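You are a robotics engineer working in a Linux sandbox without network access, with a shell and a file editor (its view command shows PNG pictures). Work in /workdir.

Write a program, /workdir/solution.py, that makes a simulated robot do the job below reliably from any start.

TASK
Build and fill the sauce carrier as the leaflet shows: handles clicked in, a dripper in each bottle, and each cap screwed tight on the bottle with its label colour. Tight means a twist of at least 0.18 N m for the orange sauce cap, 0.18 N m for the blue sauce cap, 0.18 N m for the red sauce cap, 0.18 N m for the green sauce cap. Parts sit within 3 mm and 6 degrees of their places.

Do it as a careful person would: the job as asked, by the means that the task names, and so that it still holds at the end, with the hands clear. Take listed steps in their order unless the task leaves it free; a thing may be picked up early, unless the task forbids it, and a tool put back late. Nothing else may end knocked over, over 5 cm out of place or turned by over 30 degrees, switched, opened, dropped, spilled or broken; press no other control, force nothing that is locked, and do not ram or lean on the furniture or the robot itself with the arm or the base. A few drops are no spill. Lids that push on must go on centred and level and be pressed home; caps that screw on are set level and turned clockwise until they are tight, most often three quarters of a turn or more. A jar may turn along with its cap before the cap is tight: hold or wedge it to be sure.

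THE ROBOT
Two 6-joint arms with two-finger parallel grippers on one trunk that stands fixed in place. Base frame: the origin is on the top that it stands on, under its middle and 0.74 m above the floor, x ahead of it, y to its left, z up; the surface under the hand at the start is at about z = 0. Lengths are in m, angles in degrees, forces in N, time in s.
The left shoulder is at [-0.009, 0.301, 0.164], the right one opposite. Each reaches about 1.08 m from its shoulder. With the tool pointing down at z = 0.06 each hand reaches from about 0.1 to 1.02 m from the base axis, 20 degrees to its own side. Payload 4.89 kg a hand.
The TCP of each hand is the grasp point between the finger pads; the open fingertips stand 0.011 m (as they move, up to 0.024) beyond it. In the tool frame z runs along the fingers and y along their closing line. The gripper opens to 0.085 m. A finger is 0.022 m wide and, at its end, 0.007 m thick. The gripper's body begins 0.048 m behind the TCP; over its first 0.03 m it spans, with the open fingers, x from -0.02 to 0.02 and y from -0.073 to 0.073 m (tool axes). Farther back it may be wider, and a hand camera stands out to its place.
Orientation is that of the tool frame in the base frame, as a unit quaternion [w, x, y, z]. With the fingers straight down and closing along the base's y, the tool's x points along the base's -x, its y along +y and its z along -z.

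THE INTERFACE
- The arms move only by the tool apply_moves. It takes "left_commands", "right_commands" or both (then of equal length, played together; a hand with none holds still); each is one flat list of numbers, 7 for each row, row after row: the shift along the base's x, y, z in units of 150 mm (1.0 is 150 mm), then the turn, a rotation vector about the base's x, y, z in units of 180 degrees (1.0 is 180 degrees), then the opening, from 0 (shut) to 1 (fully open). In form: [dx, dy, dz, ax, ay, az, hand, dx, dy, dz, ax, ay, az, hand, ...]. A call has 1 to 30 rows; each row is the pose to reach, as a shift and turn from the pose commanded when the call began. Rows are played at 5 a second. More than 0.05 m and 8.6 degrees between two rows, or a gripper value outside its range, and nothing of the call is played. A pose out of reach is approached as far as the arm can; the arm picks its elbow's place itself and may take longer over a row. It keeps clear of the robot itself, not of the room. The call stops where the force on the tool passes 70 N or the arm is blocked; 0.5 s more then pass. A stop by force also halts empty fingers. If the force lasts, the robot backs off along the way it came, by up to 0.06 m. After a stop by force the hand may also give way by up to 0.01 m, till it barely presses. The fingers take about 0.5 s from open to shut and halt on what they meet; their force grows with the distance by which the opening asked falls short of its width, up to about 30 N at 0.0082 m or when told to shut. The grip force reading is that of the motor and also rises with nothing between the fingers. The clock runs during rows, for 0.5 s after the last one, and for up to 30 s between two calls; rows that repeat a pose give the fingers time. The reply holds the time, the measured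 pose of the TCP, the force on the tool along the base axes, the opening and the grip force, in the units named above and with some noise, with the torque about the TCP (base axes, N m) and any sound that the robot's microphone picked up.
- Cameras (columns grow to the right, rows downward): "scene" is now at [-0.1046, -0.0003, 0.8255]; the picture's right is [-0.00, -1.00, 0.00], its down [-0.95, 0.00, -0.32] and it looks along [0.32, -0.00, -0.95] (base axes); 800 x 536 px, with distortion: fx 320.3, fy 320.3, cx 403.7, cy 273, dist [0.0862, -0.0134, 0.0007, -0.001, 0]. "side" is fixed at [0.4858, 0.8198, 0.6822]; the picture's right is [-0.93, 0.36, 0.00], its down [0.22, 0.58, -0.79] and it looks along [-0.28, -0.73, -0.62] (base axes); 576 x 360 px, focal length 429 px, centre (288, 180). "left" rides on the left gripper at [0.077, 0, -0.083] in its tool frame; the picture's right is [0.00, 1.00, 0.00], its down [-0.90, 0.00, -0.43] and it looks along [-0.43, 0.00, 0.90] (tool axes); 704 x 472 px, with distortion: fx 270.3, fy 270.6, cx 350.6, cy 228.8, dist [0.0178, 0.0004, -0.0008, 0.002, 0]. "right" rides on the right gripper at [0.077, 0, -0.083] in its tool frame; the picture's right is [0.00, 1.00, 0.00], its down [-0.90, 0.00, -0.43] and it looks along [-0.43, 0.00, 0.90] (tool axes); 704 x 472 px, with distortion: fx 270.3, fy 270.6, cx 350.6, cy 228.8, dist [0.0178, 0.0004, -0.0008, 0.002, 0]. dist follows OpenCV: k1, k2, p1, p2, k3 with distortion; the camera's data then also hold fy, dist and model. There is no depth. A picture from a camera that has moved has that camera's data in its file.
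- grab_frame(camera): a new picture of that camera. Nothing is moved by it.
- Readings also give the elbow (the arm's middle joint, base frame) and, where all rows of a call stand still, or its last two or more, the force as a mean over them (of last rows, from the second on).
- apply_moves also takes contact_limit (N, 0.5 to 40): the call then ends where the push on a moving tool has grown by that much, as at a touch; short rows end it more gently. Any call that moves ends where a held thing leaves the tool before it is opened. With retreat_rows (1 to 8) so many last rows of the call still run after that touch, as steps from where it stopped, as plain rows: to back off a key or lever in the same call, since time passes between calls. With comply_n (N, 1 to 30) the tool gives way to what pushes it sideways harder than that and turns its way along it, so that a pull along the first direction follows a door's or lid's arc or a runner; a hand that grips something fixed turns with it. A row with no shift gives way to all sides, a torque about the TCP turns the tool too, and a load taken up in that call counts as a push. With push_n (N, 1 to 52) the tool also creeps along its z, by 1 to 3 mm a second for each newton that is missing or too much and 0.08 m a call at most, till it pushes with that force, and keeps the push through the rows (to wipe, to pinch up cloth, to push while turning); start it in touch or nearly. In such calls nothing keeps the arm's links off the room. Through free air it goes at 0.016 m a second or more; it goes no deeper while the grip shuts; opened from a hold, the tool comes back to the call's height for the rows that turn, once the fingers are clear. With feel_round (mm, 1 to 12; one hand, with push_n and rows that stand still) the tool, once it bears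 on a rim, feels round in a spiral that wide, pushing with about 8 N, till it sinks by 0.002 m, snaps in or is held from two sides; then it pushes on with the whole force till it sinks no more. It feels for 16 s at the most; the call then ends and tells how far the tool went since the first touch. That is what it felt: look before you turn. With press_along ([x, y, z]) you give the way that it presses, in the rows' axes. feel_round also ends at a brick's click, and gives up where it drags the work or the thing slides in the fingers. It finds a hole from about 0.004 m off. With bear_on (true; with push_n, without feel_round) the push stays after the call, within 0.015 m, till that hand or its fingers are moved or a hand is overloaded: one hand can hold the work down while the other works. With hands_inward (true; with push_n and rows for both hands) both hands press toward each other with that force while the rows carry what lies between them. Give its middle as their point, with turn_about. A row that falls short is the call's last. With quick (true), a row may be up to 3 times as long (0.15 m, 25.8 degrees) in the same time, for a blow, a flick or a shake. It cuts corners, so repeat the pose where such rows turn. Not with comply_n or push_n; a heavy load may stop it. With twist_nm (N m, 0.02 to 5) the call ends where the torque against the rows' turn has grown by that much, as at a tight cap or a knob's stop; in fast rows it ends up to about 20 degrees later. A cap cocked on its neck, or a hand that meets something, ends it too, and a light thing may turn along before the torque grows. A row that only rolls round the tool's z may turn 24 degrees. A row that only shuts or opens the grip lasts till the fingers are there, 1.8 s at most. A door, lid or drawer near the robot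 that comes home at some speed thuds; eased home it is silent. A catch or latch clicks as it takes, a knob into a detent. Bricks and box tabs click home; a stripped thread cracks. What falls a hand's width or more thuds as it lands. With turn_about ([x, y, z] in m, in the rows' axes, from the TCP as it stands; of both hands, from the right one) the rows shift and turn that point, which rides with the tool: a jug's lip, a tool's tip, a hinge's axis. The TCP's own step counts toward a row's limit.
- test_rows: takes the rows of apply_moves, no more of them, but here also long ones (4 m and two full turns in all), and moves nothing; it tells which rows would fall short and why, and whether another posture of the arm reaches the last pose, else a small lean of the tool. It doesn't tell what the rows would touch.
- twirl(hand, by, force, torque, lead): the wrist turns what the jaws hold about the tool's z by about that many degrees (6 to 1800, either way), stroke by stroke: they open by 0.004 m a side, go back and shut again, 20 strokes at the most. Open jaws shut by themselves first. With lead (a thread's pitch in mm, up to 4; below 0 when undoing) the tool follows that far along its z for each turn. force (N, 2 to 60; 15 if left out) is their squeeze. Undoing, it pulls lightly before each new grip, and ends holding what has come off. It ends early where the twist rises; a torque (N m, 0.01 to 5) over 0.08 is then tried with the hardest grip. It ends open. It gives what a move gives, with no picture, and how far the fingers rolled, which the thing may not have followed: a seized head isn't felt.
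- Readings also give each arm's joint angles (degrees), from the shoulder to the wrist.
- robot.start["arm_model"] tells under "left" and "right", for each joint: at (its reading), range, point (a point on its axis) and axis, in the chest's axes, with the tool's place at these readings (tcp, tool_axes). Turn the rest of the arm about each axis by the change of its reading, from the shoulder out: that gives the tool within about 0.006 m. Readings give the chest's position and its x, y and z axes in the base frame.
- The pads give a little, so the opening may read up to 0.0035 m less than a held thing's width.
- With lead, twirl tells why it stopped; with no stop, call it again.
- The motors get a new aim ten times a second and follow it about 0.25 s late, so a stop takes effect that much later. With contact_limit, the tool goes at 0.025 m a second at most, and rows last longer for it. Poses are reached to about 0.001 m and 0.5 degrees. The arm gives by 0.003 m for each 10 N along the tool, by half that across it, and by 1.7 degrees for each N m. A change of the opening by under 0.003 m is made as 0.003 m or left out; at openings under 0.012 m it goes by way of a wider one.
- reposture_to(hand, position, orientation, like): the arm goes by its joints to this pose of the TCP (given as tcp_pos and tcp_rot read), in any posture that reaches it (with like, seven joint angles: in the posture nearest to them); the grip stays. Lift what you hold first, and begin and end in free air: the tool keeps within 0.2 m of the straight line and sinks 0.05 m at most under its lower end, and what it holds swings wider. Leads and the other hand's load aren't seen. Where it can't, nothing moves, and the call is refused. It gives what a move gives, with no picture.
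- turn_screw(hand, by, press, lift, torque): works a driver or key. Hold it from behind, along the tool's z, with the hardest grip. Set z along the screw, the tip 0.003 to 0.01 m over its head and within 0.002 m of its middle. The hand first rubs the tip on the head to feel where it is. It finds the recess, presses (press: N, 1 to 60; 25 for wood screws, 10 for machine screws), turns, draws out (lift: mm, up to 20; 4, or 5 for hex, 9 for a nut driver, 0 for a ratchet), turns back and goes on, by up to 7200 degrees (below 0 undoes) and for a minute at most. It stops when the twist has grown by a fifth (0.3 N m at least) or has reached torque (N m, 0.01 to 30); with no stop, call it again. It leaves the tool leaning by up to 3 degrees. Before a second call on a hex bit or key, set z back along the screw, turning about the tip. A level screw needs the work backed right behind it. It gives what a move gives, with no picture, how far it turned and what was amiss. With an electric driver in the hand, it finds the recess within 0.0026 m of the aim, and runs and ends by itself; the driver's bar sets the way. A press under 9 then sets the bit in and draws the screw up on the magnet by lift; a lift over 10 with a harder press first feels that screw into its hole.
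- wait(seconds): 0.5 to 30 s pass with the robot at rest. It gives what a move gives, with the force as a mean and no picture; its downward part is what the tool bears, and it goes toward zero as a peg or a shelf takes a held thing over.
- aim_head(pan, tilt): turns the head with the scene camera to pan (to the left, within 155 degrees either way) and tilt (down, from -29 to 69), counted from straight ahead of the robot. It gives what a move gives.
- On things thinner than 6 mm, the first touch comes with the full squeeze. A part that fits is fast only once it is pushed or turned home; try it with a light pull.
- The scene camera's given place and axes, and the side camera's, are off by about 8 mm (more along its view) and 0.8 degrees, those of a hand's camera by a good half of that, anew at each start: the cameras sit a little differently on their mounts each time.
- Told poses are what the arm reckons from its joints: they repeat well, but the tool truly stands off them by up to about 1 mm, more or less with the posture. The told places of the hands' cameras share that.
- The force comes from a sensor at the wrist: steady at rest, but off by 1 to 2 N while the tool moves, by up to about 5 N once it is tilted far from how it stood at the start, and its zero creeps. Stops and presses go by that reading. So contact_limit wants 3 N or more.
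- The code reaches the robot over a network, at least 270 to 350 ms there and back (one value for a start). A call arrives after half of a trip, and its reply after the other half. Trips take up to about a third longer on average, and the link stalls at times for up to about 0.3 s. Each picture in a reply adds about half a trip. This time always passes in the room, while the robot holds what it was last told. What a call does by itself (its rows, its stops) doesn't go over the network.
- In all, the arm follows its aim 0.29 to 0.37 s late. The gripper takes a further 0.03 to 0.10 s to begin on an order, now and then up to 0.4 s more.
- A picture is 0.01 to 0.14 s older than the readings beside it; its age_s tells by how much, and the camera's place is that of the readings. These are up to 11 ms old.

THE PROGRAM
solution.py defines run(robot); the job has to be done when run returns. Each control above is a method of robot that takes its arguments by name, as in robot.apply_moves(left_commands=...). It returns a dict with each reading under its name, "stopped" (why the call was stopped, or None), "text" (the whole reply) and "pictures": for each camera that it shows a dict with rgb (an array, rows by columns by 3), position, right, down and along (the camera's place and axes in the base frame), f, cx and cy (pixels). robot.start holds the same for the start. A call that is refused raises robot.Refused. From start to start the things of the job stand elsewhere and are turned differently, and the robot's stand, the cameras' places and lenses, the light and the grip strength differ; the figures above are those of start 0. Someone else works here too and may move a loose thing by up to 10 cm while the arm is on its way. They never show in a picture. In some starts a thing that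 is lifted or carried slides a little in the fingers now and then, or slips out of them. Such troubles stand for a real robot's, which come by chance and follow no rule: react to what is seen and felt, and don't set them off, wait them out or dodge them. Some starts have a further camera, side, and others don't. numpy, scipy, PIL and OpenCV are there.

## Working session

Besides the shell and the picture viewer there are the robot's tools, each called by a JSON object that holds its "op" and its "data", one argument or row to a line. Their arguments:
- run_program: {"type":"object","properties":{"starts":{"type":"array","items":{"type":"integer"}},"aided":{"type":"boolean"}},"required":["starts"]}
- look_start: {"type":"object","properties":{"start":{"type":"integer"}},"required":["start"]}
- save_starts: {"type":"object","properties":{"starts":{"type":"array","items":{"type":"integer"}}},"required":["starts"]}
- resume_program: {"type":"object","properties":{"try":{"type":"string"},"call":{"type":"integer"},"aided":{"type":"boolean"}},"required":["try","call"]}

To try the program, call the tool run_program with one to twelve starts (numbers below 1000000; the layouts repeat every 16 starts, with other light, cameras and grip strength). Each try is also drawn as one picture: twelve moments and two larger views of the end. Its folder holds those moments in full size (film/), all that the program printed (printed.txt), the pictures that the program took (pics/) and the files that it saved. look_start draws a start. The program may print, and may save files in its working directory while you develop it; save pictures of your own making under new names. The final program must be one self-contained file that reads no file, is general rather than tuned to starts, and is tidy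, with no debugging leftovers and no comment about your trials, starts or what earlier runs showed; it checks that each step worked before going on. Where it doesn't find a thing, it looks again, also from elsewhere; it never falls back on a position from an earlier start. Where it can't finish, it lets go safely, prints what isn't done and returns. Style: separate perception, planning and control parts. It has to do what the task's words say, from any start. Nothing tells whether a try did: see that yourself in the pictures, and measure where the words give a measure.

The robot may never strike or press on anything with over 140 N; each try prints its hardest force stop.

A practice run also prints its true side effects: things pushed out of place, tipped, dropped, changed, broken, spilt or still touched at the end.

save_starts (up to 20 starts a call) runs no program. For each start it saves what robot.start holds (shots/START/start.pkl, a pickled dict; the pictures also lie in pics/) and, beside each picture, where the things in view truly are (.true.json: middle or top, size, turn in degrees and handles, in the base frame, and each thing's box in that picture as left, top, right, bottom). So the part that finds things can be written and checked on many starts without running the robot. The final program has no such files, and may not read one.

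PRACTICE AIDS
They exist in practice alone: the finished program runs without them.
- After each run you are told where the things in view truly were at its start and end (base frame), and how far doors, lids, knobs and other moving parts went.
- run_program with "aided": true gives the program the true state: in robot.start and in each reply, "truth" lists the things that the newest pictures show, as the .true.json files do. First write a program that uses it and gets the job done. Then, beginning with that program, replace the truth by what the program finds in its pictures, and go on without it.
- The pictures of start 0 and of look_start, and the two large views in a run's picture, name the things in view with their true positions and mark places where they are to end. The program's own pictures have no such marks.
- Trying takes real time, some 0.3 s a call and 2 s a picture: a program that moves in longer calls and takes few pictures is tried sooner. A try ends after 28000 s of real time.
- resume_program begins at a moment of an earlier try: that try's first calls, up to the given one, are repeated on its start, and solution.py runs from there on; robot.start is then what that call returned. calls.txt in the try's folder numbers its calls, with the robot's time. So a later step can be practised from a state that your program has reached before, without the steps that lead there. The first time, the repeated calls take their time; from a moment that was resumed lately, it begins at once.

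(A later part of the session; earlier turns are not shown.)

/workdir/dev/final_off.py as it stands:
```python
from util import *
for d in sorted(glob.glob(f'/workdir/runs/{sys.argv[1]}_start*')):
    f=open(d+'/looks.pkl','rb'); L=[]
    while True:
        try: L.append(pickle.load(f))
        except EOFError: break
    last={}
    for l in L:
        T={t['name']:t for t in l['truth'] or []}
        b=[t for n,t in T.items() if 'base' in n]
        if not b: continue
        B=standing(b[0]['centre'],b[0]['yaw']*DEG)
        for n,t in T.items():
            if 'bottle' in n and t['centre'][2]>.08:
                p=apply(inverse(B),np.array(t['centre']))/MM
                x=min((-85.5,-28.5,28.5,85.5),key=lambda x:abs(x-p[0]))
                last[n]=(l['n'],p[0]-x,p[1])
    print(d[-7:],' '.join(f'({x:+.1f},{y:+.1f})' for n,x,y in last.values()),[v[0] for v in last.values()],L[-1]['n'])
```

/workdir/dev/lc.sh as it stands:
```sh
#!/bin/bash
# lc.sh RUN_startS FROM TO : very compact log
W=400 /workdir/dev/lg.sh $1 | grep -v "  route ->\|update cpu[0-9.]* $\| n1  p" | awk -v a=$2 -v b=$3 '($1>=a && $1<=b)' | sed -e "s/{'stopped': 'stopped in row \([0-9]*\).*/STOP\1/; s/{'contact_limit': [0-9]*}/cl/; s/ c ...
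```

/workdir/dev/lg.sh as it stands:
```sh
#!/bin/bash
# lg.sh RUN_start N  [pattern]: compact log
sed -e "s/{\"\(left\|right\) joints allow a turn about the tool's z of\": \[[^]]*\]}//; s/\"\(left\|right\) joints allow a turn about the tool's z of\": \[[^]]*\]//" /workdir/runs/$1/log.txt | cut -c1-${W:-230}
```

```bash
cd /workdir; dev/lc.sh 028_start72 604 616 | grep -v "route\|go_to\|stand_before" | cut -c1-150; echo; dev/lc.sh 028_start73 670 680 | grep -v "route\|go_to\|stand_before" | cut -c1-150; echo; dev/lc.sh 028_start66 372 376 | cut -c1-150; grep "^374 " runs/028_start66/log.txt | cut -c1-300 | head -2; cd dev; python final_off.py 028 | cut -c1-70
```

```text
604 closeup True <green cap [293.7 189.1 140. ] y2.6 up1.00 fitted> moved[-0.11 -0.74 0. ] sup0.75
604 closeup True < base [351.3 253.3 0. ] y-132.4 up1.00 loose> moved[-0.01 -0.01 -0. ] sup0.76 true-est[-0.3 -0.3 -0. ] yaw-132.0 tilt0
604 find base handle
604 pick_up < handle [256.4 488.8 4. ] y-0.2 up1.00 loose> T(left w62 lean15 c1.46)
605 mv l n21 p[276.7 488.6 132.8] w76.0 F[-0.5 0.6 -0.9] T[-0.08 -0.04 0.05] 
606 closeup True < handle [255. 489.7 4. ] y-0.1 up1.00 loose> moved[ 0.26 -0.18 0.01] sup0.51 true-est[-0. 0.3 0.1] yaw0.0 tilt0
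607 mv l n3 p[268.3 489.9 104.4] w76.0 F[-0.6 -0.4 -1.5] T[ 0.07 -0.04 0.03] 
608 mv l n10 cl p[257.4 489.6 64.5] w76.0 F[-0.6 -0.5 -1.8] T[ 0.08 -0.03 0. ] 
609 mv l n2 p[257.5 489.5 64.8] w60.5 F[-0.4 -0.1 -2. ] T[0.05 0. 0.01] 
610 mv l n5 p[256.7 489.7 116.5] w0.0 F[ 0. -0.7 -2.1] T[ 0.09 0.09 -0.02] STOP5
610 PRINT Setback: the handle slipped out of the fingers.
610 recover 
611 mv l n5 p[275. 489.8 184. ] w0.0 F[-1.2 0.3 -2.4] T[-0.06 -0.07 0.01] 
612 update ~< handle [254.9 489.7 4. ] y-0.1 up1.00 loose> true-est[-3.9 0.3 0.1] yaw0.0 tilt8
612 find base handle
612 pick_up < handle [254.9 489.7 4. ] y-0.1 up1.00 loose> T(left w62 lean15 c1.35)
613 mv l n3 p[275. 490.1 133. ] w76.0 F[-1.4 -0.2 -1.1] T[ 0.01 -0.16 0. ] 
614 closeup True < handle [257.8 488.9 4.1] y-0.0 up0.99 loose> moved[ 2.94 -0.93 0.13] sup0.53 true-est[-1. 1.1 0.4] yaw0.0 tilt8
615 mv l n4 p[255. 488.8 104.5] w76.0 F[-0.4 -0.3 -1.4] T[ 0.03 -0.02 0.01] 
616 mv l n9 cl p[250.4 489.1 64.8] w76.0 F[-0.5 -0.2 -0.9] T[ 0.04 -0.05 0.02] 

675 mv l n2 p[254.5 909.3 66.2] w60.3 F[ 0.5 -0.3 0.2] T[ 0.03 0.07 -0.02] 
676 mv l n5 p[254.4 909.3 125.3] w0.0 F[-0.1 -0.2 0. ] T[ 0.02 0. -0.01] STOP5
676 PRINT Setback: the handle slipped out of the fingers.
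676 recover 
677 mv l n5 p[254.1 908.9 195.6] w0.0 F[-0.4 0. -0.1] T[ 0. -0.05 -0.03] 
678 update ~< handle [254.4 911.3 4. ] y-0.2 up1.00 loose> true-est[0.6 0. 0.1] yaw0.0 tilt0
678 find base handle
678 pick_up < handle [254.4 911.3 4. ] y-0.2 up1.00 loose> T(left w62 lean0 c0.49)
679 mv l n3 p[254.9 909.9 135.6] w76.5 F[-0.5 0. 0.3] T[ 0.01 -0.07 0. ] 
680 closeup True < handle [254.5 911. 4. ] y-0.0 up1.00 loose> moved[0. 0.01 0.04] sup0.65 true-est[0.5 0.3 0.1] yaw0.0 tilt0

373 mv l n2 p[100.3 181.9 37.8] w16.0 F[-0.5 0.2 0.3] T[-0.03 -0.09 0. ] 
374 mv l n5 cl p[100.3 181.9 37.8] w16.0 F[-0.5 0. 0.3] T[ 0. -0.09 0. ] {'left hand out of reach, approached as far as the arm can': "row 3 (row 3: t
374 PRINT Setback: the left arm fell short of its aim.
374 recover 
375 mv l n5 p[100.2 181.4 108.3] w16.0 F[-0.7 0.6 -0.5] T[-0.09 -0.09 -0.01] 
376 find base dripper
376 pick_up < dripper [100.3 182. 0. ] y-0.0 up1.00 loose> T(left w12.5 lean0 c1.20)
376 stand_before left < dripper [100.3 182. 0. ] y-0.0 up1.00 loose> [ 0. -0. 36.2] 0.0265
376 route [-0.82 0.2 0.19 -0. 0. 0.04] [-0.81 0.2 0.18 0. -0. -2.85] 0.0265 []
374 881   mv l n5 {'contact_limit': 5} p[100.3 181.9  37.8] w16.0 F[-0.5  0.   0.3] T[ 0.   -0.09  0.  ] {'left hand out of reach, approached as far as the arm can': "row 3 (row 3: the arm would meet the robot's body; short by 0.004 m and 0.0 degrees)"}
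374 881 PRINT Setback: the left arm fell short of its aim.
start64 (+0.1,+1.5) (-0.9,+0.7) (-0.5,-0.4) (-2.0,-0.4) [695, 695, 695
start65 (+1.2,+0.9) (+0.2,+0.6) (-0.2,-0.6) (+0.2,-1.0) [703, 703, 703
start66 (+0.5,+0.5) (+0.5,-0.5) (-0.5,-0.5) (+0.5,-0.5) [837, 837, 837
start68 (-2.1,-2.1) (-1.2,-0.2) (-1.3,+1.4) (-0.1,-0.8) [642, 642, 642
start69 (-0.9,+0.5) (-1.2,-0.2) (-0.6,-0.5) (-1.3,-0.2) [632, 632, 632
start70 (-0.5,-0.5) (+0.1,-0.8) (+1.2,+0.2) (-0.7,+1.1) [680, 680, 680
start71 (+0.5,-1.0) (+1.5,-1.0) (+0.5,+0.0) (+0.5,+0.0) [669, 669, 669
start72 (-0.1,+0.9) (+0.8,-0.7) (+1.2,-0.1) (+0.2,+0.5) [665, 665, 665
start73 (+0.3,-0.5) (+0.6,-0.5) (+0.8,-0.5) (+1.1,-0.6) [701, 701, 701
start74 (+0.6,+0.6) (-0.3,-0.3) (-0.6,-0.0) (-1.0,+0.3) [793, 793, 793
start76 (-0.0,+0.3) (+1.0,+0.2) (+0.9,-0.6) (+0.8,-1.5) [698, 698, 698
start79 (+0.8,+0.9) (-1.1,+0.4) (-0.1,+0.4) (+0.0,+0.3) [636, 636, 636
```

```bash
cd /workdir && dev/lc.sh 028_start68 235 420 | grep -v "route\|go_to\|stand_before\| mv \|lower_load [lr]\|find base" | cut -c1-200 | head -60
```

```text
237 lower_load -> 0.0025
239 feel_height red bottle(28.5, 0, 12)
243 pick_up <green bottle [ 320.5 -359.8 4. ] y0.0 up1.00 loose> T(left w22.4 lean0 c0.49)
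245 closeup True <green bottle [ 320.3 -359.5 4. ] y0.0 up1.00 loose> moved[ 0. -0. 0.] sup0.69 true-est[-0.3 -0.5 -0. ] yaw-90.0 tilt0
251 inhand bottle [ 0. 0. 0. 0. -0. -0.] sup0.67 true-est[-0.4 -0.8 -0.8] yaw-90.0 tilt0
251 insert left green bottle(85.5, 0, 12) [-0. -0. 0.]
254 inhand bottle [ 0. -0. -0. -0. 0. 0.] sup0.74 true-est[-0.1 -0. 0.5] yaw-91.0 tilt0
254 closeup True < base [273.9 -65.7 0. ] y163.8 up1.00 loose> moved[-0.48 0.2 0. ] sup0.79 true-est[ 0.1 0.7 -0. ] yaw164.0 tilt0
260 lower_load -> 0.0002
263 closeup True <green bottle [191.4 -41.5 12. ] y-1.2 up1.00 fitted> moved[-0.45 0.35 0. ] sup0.80 true-est[-0.4 0.5 0. ] yaw-92.0 tilt0
263 pick_up < dripper [ 301.1 -175.5 4. ] y0.0 up1.00 loose> T(left w12.5 lean0 c0.64)
266 closeup True < dripper [ 300.4 -176.3 4. ] y0.0 up1.00 loose> moved[-0.65 -0.82 0. ] sup0.58 true-est[0.6 0.3 0. ] yaw-125.0 tilt0
276 inhand dripper [ 0. -0. 0. 0. 0. 0.] sup0.29 true-est[-0.4 -1.1 -0.2] yaw-116.0 tilt0
276 insert left orange dripper(-85.5, 0, 145) [0. 0. 0.]
279 inhand dripper [ 0. 0. 0. 0. -0. 0.] sup0.31 true-est[ 0.4 -0.7 -0.1] yaw-103.0 tilt0
279 closeup True <orange bottle [355.4 -90. 12. ] y58.8 up1.00 fitted> moved[-0.18 0.58 0. ] sup0.82 true-est[-0.4 -0. 0. ] yaw-33.0 tilt0
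282 lower_load -> 0.0000
285 closeup True < dripper [355.9 -90.4 145. ] y13.8 up1.00 fitted> moved[ 0.54 -0.4 0. ] sup0.70 true-est[0.1 0.4 0. ] yaw-102.0 tilt0
285 pick_up < dripper [ 250.6 -209.5 4. ] y0.0 up1.00 loose> T(left w12.5 lean0 c0.64)
287 closeup True < dripper [ 250.3 -210.1 4. ] y0.0 up1.00 loose> moved[0.01 0.01 0. ] sup0.54 true-est[-0.3 0.1 0. ] yaw-90.0 tilt0
300 inhand dripper [ 0. -0. 0. 0. -0. -0.] sup0.59 true-est[-0.2 0. 0.3] yaw-90.0 tilt0
300 insert left blue dripper(-28.5, 0, 145) [0. 0. 0.]
303 inhand dripper [-0. 0. 0. -0. -0. -0.] sup0.49 true-est[-0.3 -0. 0.4] yaw-76.0 tilt0
303 closeup True <blue bottle [302.5 -73.5 12. ] y43.8 up1.00 fitted> moved[0.42 0.98 0. ] sup0.72 true-est[-0.5 -0.5 0. ] yaw-47.0 tilt0
309 lower_load -> -0.0001
312 closeup True < dripper [301.6 -73.4 145. ] y13.8 up1.00 fitted> moved[-0.93 0.14 0. ] sup0.72 true-est[0.4 0.4 0. ] yaw-76.0 tilt0
312 pick_up < dripper [ 180.3 -209.8 4. ] y0.0 up1.00 loose> T(left w12.5 lean0 c0.65)
314 closeup True < dripper [ 179.7 -210.2 4. ] y0.0 up1.00 loose> moved[-0. -0. 0.] sup0.60 true-est[0.3 0.2 0. ] yaw-90.0 tilt0
324 inhand dripper [ 0. 0. 0. 0. -0. -0.] sup0.56 true-est[-0.3 0.1 -0.4] yaw-89.0 tilt0
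324 insert left red dripper(28.5, 0, 145) [0. 0. 0.]
327 inhand dripper [-0. 0. -0. -0. 0. -0.] sup0.51 true-est[0.2 0.1 0.4] yaw-76.0 tilt0
327 closeup True <red bottle [247.4 -58.7 12. ] y178.8 up1.00 fitted> moved[ 0.82 -0.93 0. ] sup0.82 true-est[-0.4 -0.3 0. ] yaw-96.0 tilt0
334 lower_load -> 0.0000
337 closeup True < dripper [247.1 -59.4 145. ] y13.8 up1.00 fitted> moved[-0.26 -0.73 0. ] sup0.68 true-est[-0.1 0.4 0. ] yaw-76.0 tilt0
388 PRINT Setback: it can't find: dripper.
388 recover 
393 update +< dripper [ 390.2 -184.6 4. ] y0.0 up1.00 loose>s0.38 true-est[-0.2 5.6 -1. ] yaw65.0 tilt111
393 pick_up < dripper [ 390.2 -184.6 4. ] y0.0 up1.00 loose> T(left w12.5 lean0 c0.63)
395 closeup True < dripper [ 394.3 -184.1 4. ] y0.0 up1.00 loose> moved[ 2.33 -1.34 0. ] sup0.33 true-est[-4.3 5.1 -1. ] yaw65.0 tilt111
403 PRINT Setback: the fingers did not close on the dripper.
403 recover 
405 update ~< dripper [ 399.7 -182. 4. ] y0.0 up1.00 loose> true-est[-1.7 2. -1. ] yaw34.0 tilt111
405 pick_up < dripper [ 399.7 -182. 4. ] y0.0 up1.00 loose> T(left w12.5 lean0 c0.63)
407 closeup True < dripper [ 399.6 -185. 4. ] y0.0 up1.00 loose> moved[-0.05 -0.08 0. ] sup0.36 true-est[-1.6 5. -1. ] yaw34.0 tilt111
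415 PRINT Setback: the fingers did not close on the dripper.
415 recover 
```

```bash
cd /workdir && ls && wc -l src/*.py && ls dev
```

```text
dev
pics
runs
shots
solution.py
src
start0
truth16.txt
    23 src/a_head.py
   266 src/b_geometry.py
   278 src/c_kit.py
   267 src/d_vision.py
   385 src/e_finding.py
   226 src/f_arm.py
   322 src/g_plans.py
   208 src/h_hand.py
   459 src/i_job.py
  2434 total
build.sh
calib0.pkl
calib0.py
colours.pkl
debug.py
dims.py
dims2.py
dims3.py
final_off.py
handfit.py
hist_off.py
inhand.pkl
lc.sh
lg.sh
lib.py
mini.py
mini2.py
mini3.py
mini4.py
mont.py
mounts.pkl
par.sh
probe.py
rect.py
resume.sh
show_views.py
slides.py
stats.py
sub.py
t_bot.py
t_bundle.py
t_close.py
t_close2.py
t_col.py
t_det.py
t_hand3.py
t_handle.py
t_inhand.py
t_inhand2.py
t_lean.py
t_mount.py
t_plan.py
t_plate.py
t_rack.py
t_relay.py
t_scene.py
t_slide.py
t_slide2.py
t_thr.py
t_thr2.py
t_tint.py
t_tint2.py
tmp.py
twists.py
util.py
x_topple.py
```

```bash
cd /workdir && cat src/e_finding.py
```

```text
# ======================================================================================
# Perception: finding things and keeping track of them
# ======================================================================================

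CLOSE_SUPPORT = 0.32
QUICK_SEARCH, THOROUGH_SEARCH = 1.2e5, 2e6


@lru_cache(maxsize=None)
def sketch_of(shape, direction):
    """About eighty outline points and their tangents, as seen from this direction."""
    points, tangents = shape.outline(shape.middle + 0.35 * unit(np.array(direction, float)))
    chosen = np.unique(np.linspace(0, len(points) - 1, 80).astype(int))
    return points[chosen], tangents[chosen]


def colour_share(view, kind, colours, poses):
    pixels = view.project(apply(poses, kind.skin * MM))
    return view.share(view.picture.has_colour(colours, pixels), pixels)


def rough_scores(view, kind, colours, poses, coarseness):
    """How well colours and edges agree with a thing in each of the poses."""
    scores = colour_share(view, kind, colours, poses)
    scores[scores < 0.55] = 0
    eyes = apply(inverse(poses), [view.eye])[:, 0]
    directions = np.round(3 * unit(eyes - kind.shape.middle))
    for direction in np.unique(directions[scores > 0], axis=0):
        alike = np.all(directions == direction, axis=1) & (scores > 0)
        scores[alike] *= view.share(*view.picture.rough_support(
            *sketch_of(kind.shape, tuple(direction)), inverse(view.pose) @ poses[alike], coarseness))
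    return scores


def likely_poses(view, kind, colours, rest, area, floor_at, effort):
    """Searches an area (middle, radius), coarse to fine, for things in one resting pose.

    The best poses come first. None come if it would take more than `effort` trials.
    """
    radius = length(apply(rest, kind.shape.corners)[:, :2]).max()
    on_end = is_upright(rest)
    coarsest = int(np.clip(np.round(np.log2(radius / 0.02)), 1, 3))
    step = 2 * MM * 2 ** coarsest
    yaws = np.arange(0, 2 * np.pi / (len(kind.spins) if on_end else 1), step / radius)
    turns = not (kind.is_round and on_end)
    span = step * np.arange(-(area[1] // step), area[1] // step + 1)
    places = grid(span, span, [0]) + area[0] * [1, 1, 0]
    places = places[length(places - view.eye) < kind.sight]
    around = np.r_[0.2 * circle(4), 0.6 * circle(6)] * radius + apply(rest, kind.skin * MM)[:, 2].mean() * Z
    pixels = view.project(places[:, None] + around)
    places = places[view.share(view.picture.has_colour(colours, pixels), pixels) > 0]
    states = (places[:, None] + np.outer(yaws if turns else [0], Z)).reshape(-1, 3)
    for coarseness in range(coarsest, -1, -1):
        if not 0 < len(states) < effort:
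            return np.zeros((0, 4, 4))
        poses = standing(np.c_[states[:, :2], floor_at(states)], states[:, 2]) @ rest
        scores = np.concatenate([rough_scores(view, kind, colours, poses[first:first + 20000], coarseness)
                                 for first in range(0, len(poses), 20000)])
        kept = np.argsort(-scores)[:min(1000, np.sum(scores > 0.33 * kind.least_support[0]))]
        halves = np.array([-0.5, 0.5]) * MM * 2 ** coarseness
        states = (states[kept, None] + grid(halves, halves, halves / radius if turns else [0])).reshape(-1, 3)
    return poses[kept]


def distinct(poses, points, gap, count):
    """The first few poses that put the points at least `gap` from where the earlier ones do."""
    chosen = []
    while len(poses) and len(chosen) < count:
        chosen.append(poses[0])
        poses = poses[length(apply(poses, points) - apply(poses[0], points)).max(axis=1) > gap]
    return chosen


def right_way_round(view, kind, pose):
    """Whether the end that faces the camera has a dark hole just if it should. None if that can't be seen."""
    ends = apply(pose, [0 * Z, kind.shape.bounds.high * Z])
    nearer = np.argmin(length(ends - view.eye))
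    sight = view.eye - ends[nearer]
    if abs(unit(sight) @ pose[:3, 2]) < 0.3 or length(sight) > 0.85 * kind.sight:
        return None
    end_with_hole, rim = kind.hole
    across = unit(np.cross(pose[:3, 2], sight))
    middles = ends[nearer] + grid(*[np.linspace(-MM, MM, 5)] * 2) @ [across, np.cross(across, unit(sight))]
    left, middle, right = (sample(view.picture.rgb, view.project(middles + side * rim * MM * across)).mean(axis=1)
                           for side in (-1, 0, 1))
    return bool(np.any(middle < 0.86 * np.minimum(left, right)) == (nearer == end_with_hole))


def sighting(view, kind, pose, settled, expected=False):
    """The thing that the view shows at about this pose, or None. Less will do where it is expected.

    `settled(kind, pose)` tells how a thing that lies about there rests on the ground.
    """
    lying = not is_upright(pose)
    least_support = kind.least_support[lying] * (0.72 if expected else 1)
    yaw_sigma = 3 * DEG if lying or not kind.is_round else 0
    to_camera = inverse(view.pose)
    if lying:
        before, after = apply(np.array([pose, settled(kind, pose)]), [kind.shape.middle])[:, 0]
        pose = settled(kind, shift((view.eye - before) * (after - before)[2] / max((view.eye - before)[2], 0.1)) @ pose)
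    for _ in range(1 + lying):
        pose = nudged(pose, fit_edges([(view, kind.shape)], lambda step: [to_camera @ nudged(pose, step)],
                                      [5 * MM, 5 * MM, 0, 0, 0, yaw_sigma], (2.5, 1.4, 0.8)))
        pose = settled(kind, pose) if lying else pose
    match = EdgeMatch(view, kind.shape, pose, 1)
    skin = apply(pose, kind.skin * MM)
    skin = skin[view.shows(skin)]
    if (match.support < least_support or match.in_sight < kind.least_in_sight or len(skin) < 2
            or view.picture.has_colour(kind.colours, view.project(skin)).mean() < 0.5):
        return None
    if lying and kind.hole and right_way_round(view, kind, pose) not in ((True, None) if expected else (True,)):
        return None
    return Thing(kind, pose, (tint_of(view, skin),), match.support, match.weights.sum())


def fit_together(views, things, motion, sigma, spreads_px):
    """Refines the level motion that lays the things, as one body, onto the edges in their views.

    Gives the support and the motion.
    """
    pivot = shift(things[0].middle)
    turns = not (things[0].kind.is_round and is_upright(things[0].pose))

    def moved(step):
        return nudged(pivot, step) @ inverse(pivot) @ motion

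    pairs = [(view, thing.kind.shape) for view, thing in zip(views, things)]
    motion = moved(fit_edges(pairs, lambda step: inverse(views[0].pose) @ moved(step) @ [t.pose for t in things],
                             sigma * np.array([1, 1, 0, 0, 0, 10 * turns]), spreads_px))
    return support_of([EdgeMatch(*pair, motion @ thing.pose, 1.2) for pair, thing in zip(pairs, things)]), motion


def pose_in_hand(view, kind, tool_pose, as_grasped):
    """The held part's pose in the tool frame, as the hand's camera shows it.

    The part may have slid down between the pads, and a handle's round legs may have twisted there.
    Either has to show clearly.
    """
    shape = kind.shape if kind.shape.cones else kind.shape.crosswise
    sigmas = [0.5 * MM, 0.5 * MM, 0.4 * MM, 0, 0, 2.5 * DEG * (kind is HANDLE)]

    def fitted(slide):
        pose = raised(tool_pose @ as_grasped, -slide)
        step = fit_edges([(view, shape)], lambda step: [inverse(view.pose) @ nudged(pose, step)], sigmas,
                         (3, 2, 1.2) if kind is HANDLE else (2, 1.2))
        support = EdgeMatch(view, shape, nudged(pose, step), 1).mean_support
        twist = step[5] * (abs(step[5]) > 0.8 * DEG)
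        return support - 0.14 if slide else max(support, 0.3), slide, twist

    _, slide, twist = max(map(fitted, np.arange(0, 23, 1.5) * MM))
    return inverse(tool_pose) @ nudged(tool_pose @ as_grasped, np.r_[-min(slide, 0.012) * Z, twist * Z])


def stances(pose, carrier):
    """The poses that a thing may have about here: in a tray's socket it can lean to either side."""
    if carrier is None or carrier.kind not in TRAYS:
        return [pose]
    leans = turn(np.outer(SOCKET_LEANS, carrier.pose[:3, 1]) * DEG)
    return shift(apply(pose, 7 * MM * Z)) @ leans @ standing(-7 * MM * Z, yaw_of(pose))


def face_plate_forward(view, base):
    """Turns the base's pose so that its brass plate is on its -y side. False if no plate shows."""
    plate = grid(np.linspace(-35, 35, 9), (-43, -40), [13]) * MM
    strips = [apply(base.pose, plate * [1, sign, 1]) for sign in (1, -1)]
    front, back = (np.median(sample(view.picture.rgb, view.project(strip))[:, 1]) for strip in strips)
    if back > front:
        base.pose = base.pose @ turn(np.pi * Z)
    return min(view.shows(strip).mean() for strip in strips) > 0.8 and max(front, back) > 1.2 * min(front, back)


class Scene:
    """What is known of the things on the table. `phantoms` are sightings that a grasp belied."""

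    def __init__(self):
        self.things, self.phantoms = [], []

    def all_of(self, *kinds):
        return [thing for thing in self.things if thing.kind in kinds]

    def sure_of(self, *kinds):
        return [thing for thing in self.all_of(*kinds) if not thing.doubted]

    def besides(self, *things):
        return [thing for thing in self.things if not thing.doubted and thing not in things]

    def riders_of(self, carrier):
        return [thing for thing in self.things if thing.carrier is carrier]

    def missing(self, *kinds):
        return [kind for kind in kinds if len(self.sure_of(kind)) < kind.count]

    def lacking(self, *kinds):
        """The missing kinds that hold up the work: where parts are all alike, one at hand will do."""
        return [kind for kind in self.missing(*kinds)
                if kind.tints or not any(thing.state == LOOSE for thing in self.sure_of(kind))]

    def floor_at(self, places):
        heights = np.zeros(len(places))
        for tray in self.all_of(*TRAYS):
            local = apply(inverse(tray.pose), places * [1, 1, 0] + TRAY_FLOOR * Z)
            heights[tray.kind.shape.bounds.distance(local) < 0] = TRAY_FLOOR
        return heights

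    def ground_at(self, places):
        """The heights of the table and the trays, with their rims and racks."""
        heights = np.zeros(len(places))
        for tray in self.all_of(*TRAYS):
            local = apply(inverse(tray.pose), places)
            for box in tray.kind.shape.solids:
                heights = np.maximum(heights, box.high[2] * (box.beyond(local)[:, :2].max(axis=1) < -0.7 * MM))
        return heights

    def settled(self, kind, pose):
        """The pose in which a part that lies about so rests on the ground: with its weight lowest."""
        along = unit(pose[:3, 2] * [1, 1, 0])
        ways = np.array([along, np.cross(Z, along) * (not kind.is_round)])
        for most_tilt in 0.3, 0.2, 0.05:
            points, centre = apply(pose, kind.shape.surface), apply(pose, kind.shape.centroid)
            rises = np.c_[np.ones(len(points)), (points - centre) @ ways.T]
            rise, *tilts = linprog([1, 0, 0], -rises, points[:, 2] - self.ground_at(points),
                                   bounds=[(-1, 1)] + [(-most_tilt, most_tilt)] * 2).x
            pose = shift(centre + rise * Z) @ turn(np.cross(tilts @ ways, Z)) @ shift(-centre) @ pose
        return pose

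    def move(self, thing, pose):
        """Notes a thing's new pose. What it carries goes along with it."""
        for rider in self.riders_of(thing):
            self.move(rider, pose @ inverse(thing.pose) @ rider.pose)
        thing.pose = pose

    def sockets_for(self, kind):
        """The poses of the tray's sockets for this kind that hold nothing known."""
        poses = [tray.pose @ standing([x * MM, y * MM, TRAY_FLOOR], yaw * DEG)
                 for tray in self.all_of(kind.tray) for x, y, yaw in kind.sockets]
        return [pose for pose in poses if not any(map(Thing(kind, pose).overlaps, self.sure_of(kind)))]

    def haunts(self, *kinds):
        """The areas (middle, radius) where missing things of these kinds are most likely."""
        return ([(thing.middle * [1, 1, 0], 0.13) for thing in self.all_of(*kinds) if thing.doubted]
                + [(tray.middle, 0.16) for tray in self.all_of(*(kind.tray for kind in kinds))])

    def update(self, view, widen=0.0):
        """Checks the loose things that the view should show, and searches it for missing ones."""
        for kind in KINDS:
            for thing in self.all_of(kind):
                if thing.state == LOOSE and not thing.carrier:
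                    self.check(view, thing)
            self._tell_sauces_apart(kind)
            if self.missing(kind):
                self._seek(view, kind, widen)

    def check(self, view, thing):
        """Corrects the pose of a thing that stands free, or marks it as doubted."""
        view, kind = view.past(self.besides(thing)), thing.kind
        distance = length(thing.middle - view.eye)
        in_sight = EdgeMatch(view, kind.shape, thing.pose, 1).in_sight if distance < kind.sight else 0
        if in_sight < kind.least_in_sight:
            return
        sunk = (kind in PARTS and is_upright(thing.pose)) * (self.floor_at(thing.middle[None])[0] - thing.pose[2, 3])
        seen = sighting(view, kind, raised(thing.pose, sunk), self.settled, expected=not thing.doubted)
        if seen is None:
            thing.doubted |= kind in PARTS and distance < 0.8 * kind.sight and in_sight > kind.least_in_sight + 0.15
            return
        if abs(sunk) > MM or seen.extent * seen.support > 0.85 * thing.extent * thing.support:
            self.move(thing, seen.pose)
            thing.extent, thing.support = seen.extent, seen.support
        thing.tints += seen.tints
        thing.doubted = False

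    def measure(self, view, thing):
        """Corrects a thing's pose from a close look. False if it is not there.

        Parts that sit snugly in a carrier have many edges that look alike, so they and the
        carrier are first fitted as one. One that is racked is taken to be there if its tray is.
        """
        whole = thing.carrier if thing.carrier and thing.kind.sockets else thing
        group = [whole] + [rider for rider in self.riders_of(whole) if rider.kind.sockets and not rider.doubted]
        views = [view.past(self.besides(member)) for member in group]
        fits = [fit_together(views, group, shift(offset), 4 * MM, (2.5, 1.4, 0.8))
                for offset in np.r_[[0 * Z], circle(4) * 3 * MM]]
        support, motion = max(fits, key=lambda fit: fit[0] - 10 * length(apply(fit[1], thing.middle) - thing.middle))
        own_support, own_pose = self._fit_alone(view, thing, motion)
        if thing is not whole and whole.kind not in TRAYS:
            support = own_support
        if support < min(CLOSE_SUPPORT, 0.6 * thing.kind.least_support[0]):
            thing.doubted = thing.state == LOOSE and not self.riders_of(thing)
            return False
        self.move(whole, motion @ whole.pose)
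        self.move(thing, own_pose if is_upright(own_pose) else self.settled(thing.kind, own_pose))
        thing.doubted = False
        return True

    def refer_to(self, view, carrier):
        """Measures a carrier anew, leaving the things that stand loosely in it where they were seen."""
        loose = [(rider, rider.pose) for rider in self.riders_of(carrier) if not rider.kind.sockets]
        self.measure(view, carrier)
        for rider, pose in loose:
            self.move(rider, pose)

    def disbelieve(self, thing):
        """Notes that this thing could not be taken where it was seen."""
        self.phantoms.append(Thing(thing.kind, thing.pose))
        thing.doubted = True

    def _fit_alone(self, view, thing, motion):
        """The support and the pose of a thing in its likeliest stance, after about this motion."""
        view, fits = view.past(self.besides(thing)), []
        for leaning, stance in enumerate(stances(thing.pose, thing.carrier)):
            sigma, spreads = (MM, (2, 1.2, 0.8)) if leaning else (0.5 * MM, (1.2, 0.8))
            support, own_motion = fit_together([view], [Thing(thing.kind, stance)], motion, sigma, spreads)
            fits.append((support - 0.1 if leaning else max(support, 0.3), support, own_motion @ stance))
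        return max(fits, key=lambda fit: fit[0])[1:]

    def _seek(self, view, kind, widen):
        lost = [thing for thing in self.all_of(kind) if thing.doubted]
        for socket, tray in itertools.product(self.sockets_for(kind), self.all_of(kind.tray)):
            if any(length((thing.middle - socket[:3, 3])[:2]) < 0.04 for thing in lost):
                self._seek_in_socket(view, kind, stances(socket, tray), tray)
            elif len(self.all_of(kind)) < kind.count or widen:
                self._seek_in_socket(view, kind, [socket], tray)
        if widen or lost or not kind.sockets:
            for middle, radius in self.haunts(kind):
                self._search(view, kind, (middle, radius + widen), THOROUGH_SEARCH)
        if kind.tray is None:
            self._search(view, kind, (view.eye, kind.sight), THOROUGH_SEARCH if widen else QUICK_SEARCH)
        if not self.missing(*TRAYS) and not self.all_of(LEAFLET):
            corners = np.vstack([tray.corners for tray in self.all_of(*TRAYS)])
            behind_trays = [corners[:, 0].max() + 0.015, (corners[:, 1].min() + corners[:, 1].max()) / 2, 0]
            self.things.append(Thing(LEAFLET, shift(behind_trays)))

    def _seek_in_socket(self, view, kind, poses, tray):
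        for pose in poses:
            seen = sighting(view.past(self.besides()), kind, pose, self.settled, expected=True)
            if seen and length(seen.pose[:3, 3] - pose[:3, 3]) < 5 * MM:
                seen.pose, seen.carrier = poses[0], tray
                self._add(seen)
                return

    def _search(self, view, kind, area, effort):
        floor_at = self.floor_at if kind in PARTS else lambda places: np.zeros(len(places))
        found = {thing.sauce for thing in self.sure_of(kind)}
        palettes = [([colour for colour, sauce in zip(kind.colours, SAUCES) if sauce not in found], effort)]
        palettes += [([colour], effort / 5) for colour, sauce in zip(kind.colours, SAUCES) if sauce in found]
        likely_rests = [rest for rest in kind.resting_poses if apply(rest, kind.shape.middle)[2] < 0.1]
        for rest, (colours, trials) in itertools.product(likely_rests, palettes):
            if not self.missing(kind):
                return
            clear_view = view.past(self.besides())
            poses = likely_poses(clear_view, kind, colours, rest, area, floor_at, trials)
            seen = []
            for spot in distinct(poses, [kind.shape.middle], 0.02, kind.count + 2):
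                nearby = poses[length(apply(poses - spot, [kind.shape.middle])[:, 0]) <= 0.02]
                tries = [sighting(clear_view, kind, pose, self.settled)
                         for pose in distinct(nearby, kind.shape.bounds.corners, 4 * MM, 3)]
                seen.append(max(filter(None, tries), key=lambda thing: thing.support, default=None))
            for thing in sorted(filter(None, seen), key=lambda thing: -thing.support):
                if kind is not BASE or face_plate_forward(clear_view, thing):
                    self._add(thing)

    def _add(self, new):
        rivals = self.besides() if new.kind in PARTS else self.sure_of(*FIXTURES)
        if (not self.missing(new.kind) or any(new.overlaps(thing) for thing in rivals if thing is not new.carrier)
                or sum(old.kind is new.kind and length(old.middle - new.middle) < 0.008 for old in self.phantoms) > 1):
            return
        alike = self.all_of(new.kind)
        stale = [thing for thing in alike if thing.doubted]
        if len(alike) == new.kind.count or any(new.overlaps(thing) for thing in stale):
            old = min(stale, key=lambda thing: length(thing.middle - new.middle))
            self.move(old, new.pose)
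            vars(old).update(vars(new))
        else:
            self.things.append(new)
        self._tell_sauces_apart(new.kind)

    def _tell_sauces_apart(self, kind):
        """Gives the loose things of a kind the sauces that are left, so that their tints agree best."""
        things = [thing for thing in self.sure_of(kind) if thing.state == LOOSE]
        taken = [thing.sauce for thing in self.sure_of(kind) if thing.state != LOOSE]
        if kind.tints and things:
            unlike = cdist([np.median(thing.tints, axis=0) for thing in things], kind.tints, "sqeuclidean")
            for row, column in zip(*linear_sum_assignment(unlike + 100 * np.isin(SAUCES, taken))):
                things[row].sauce = SAUCES[column]
```

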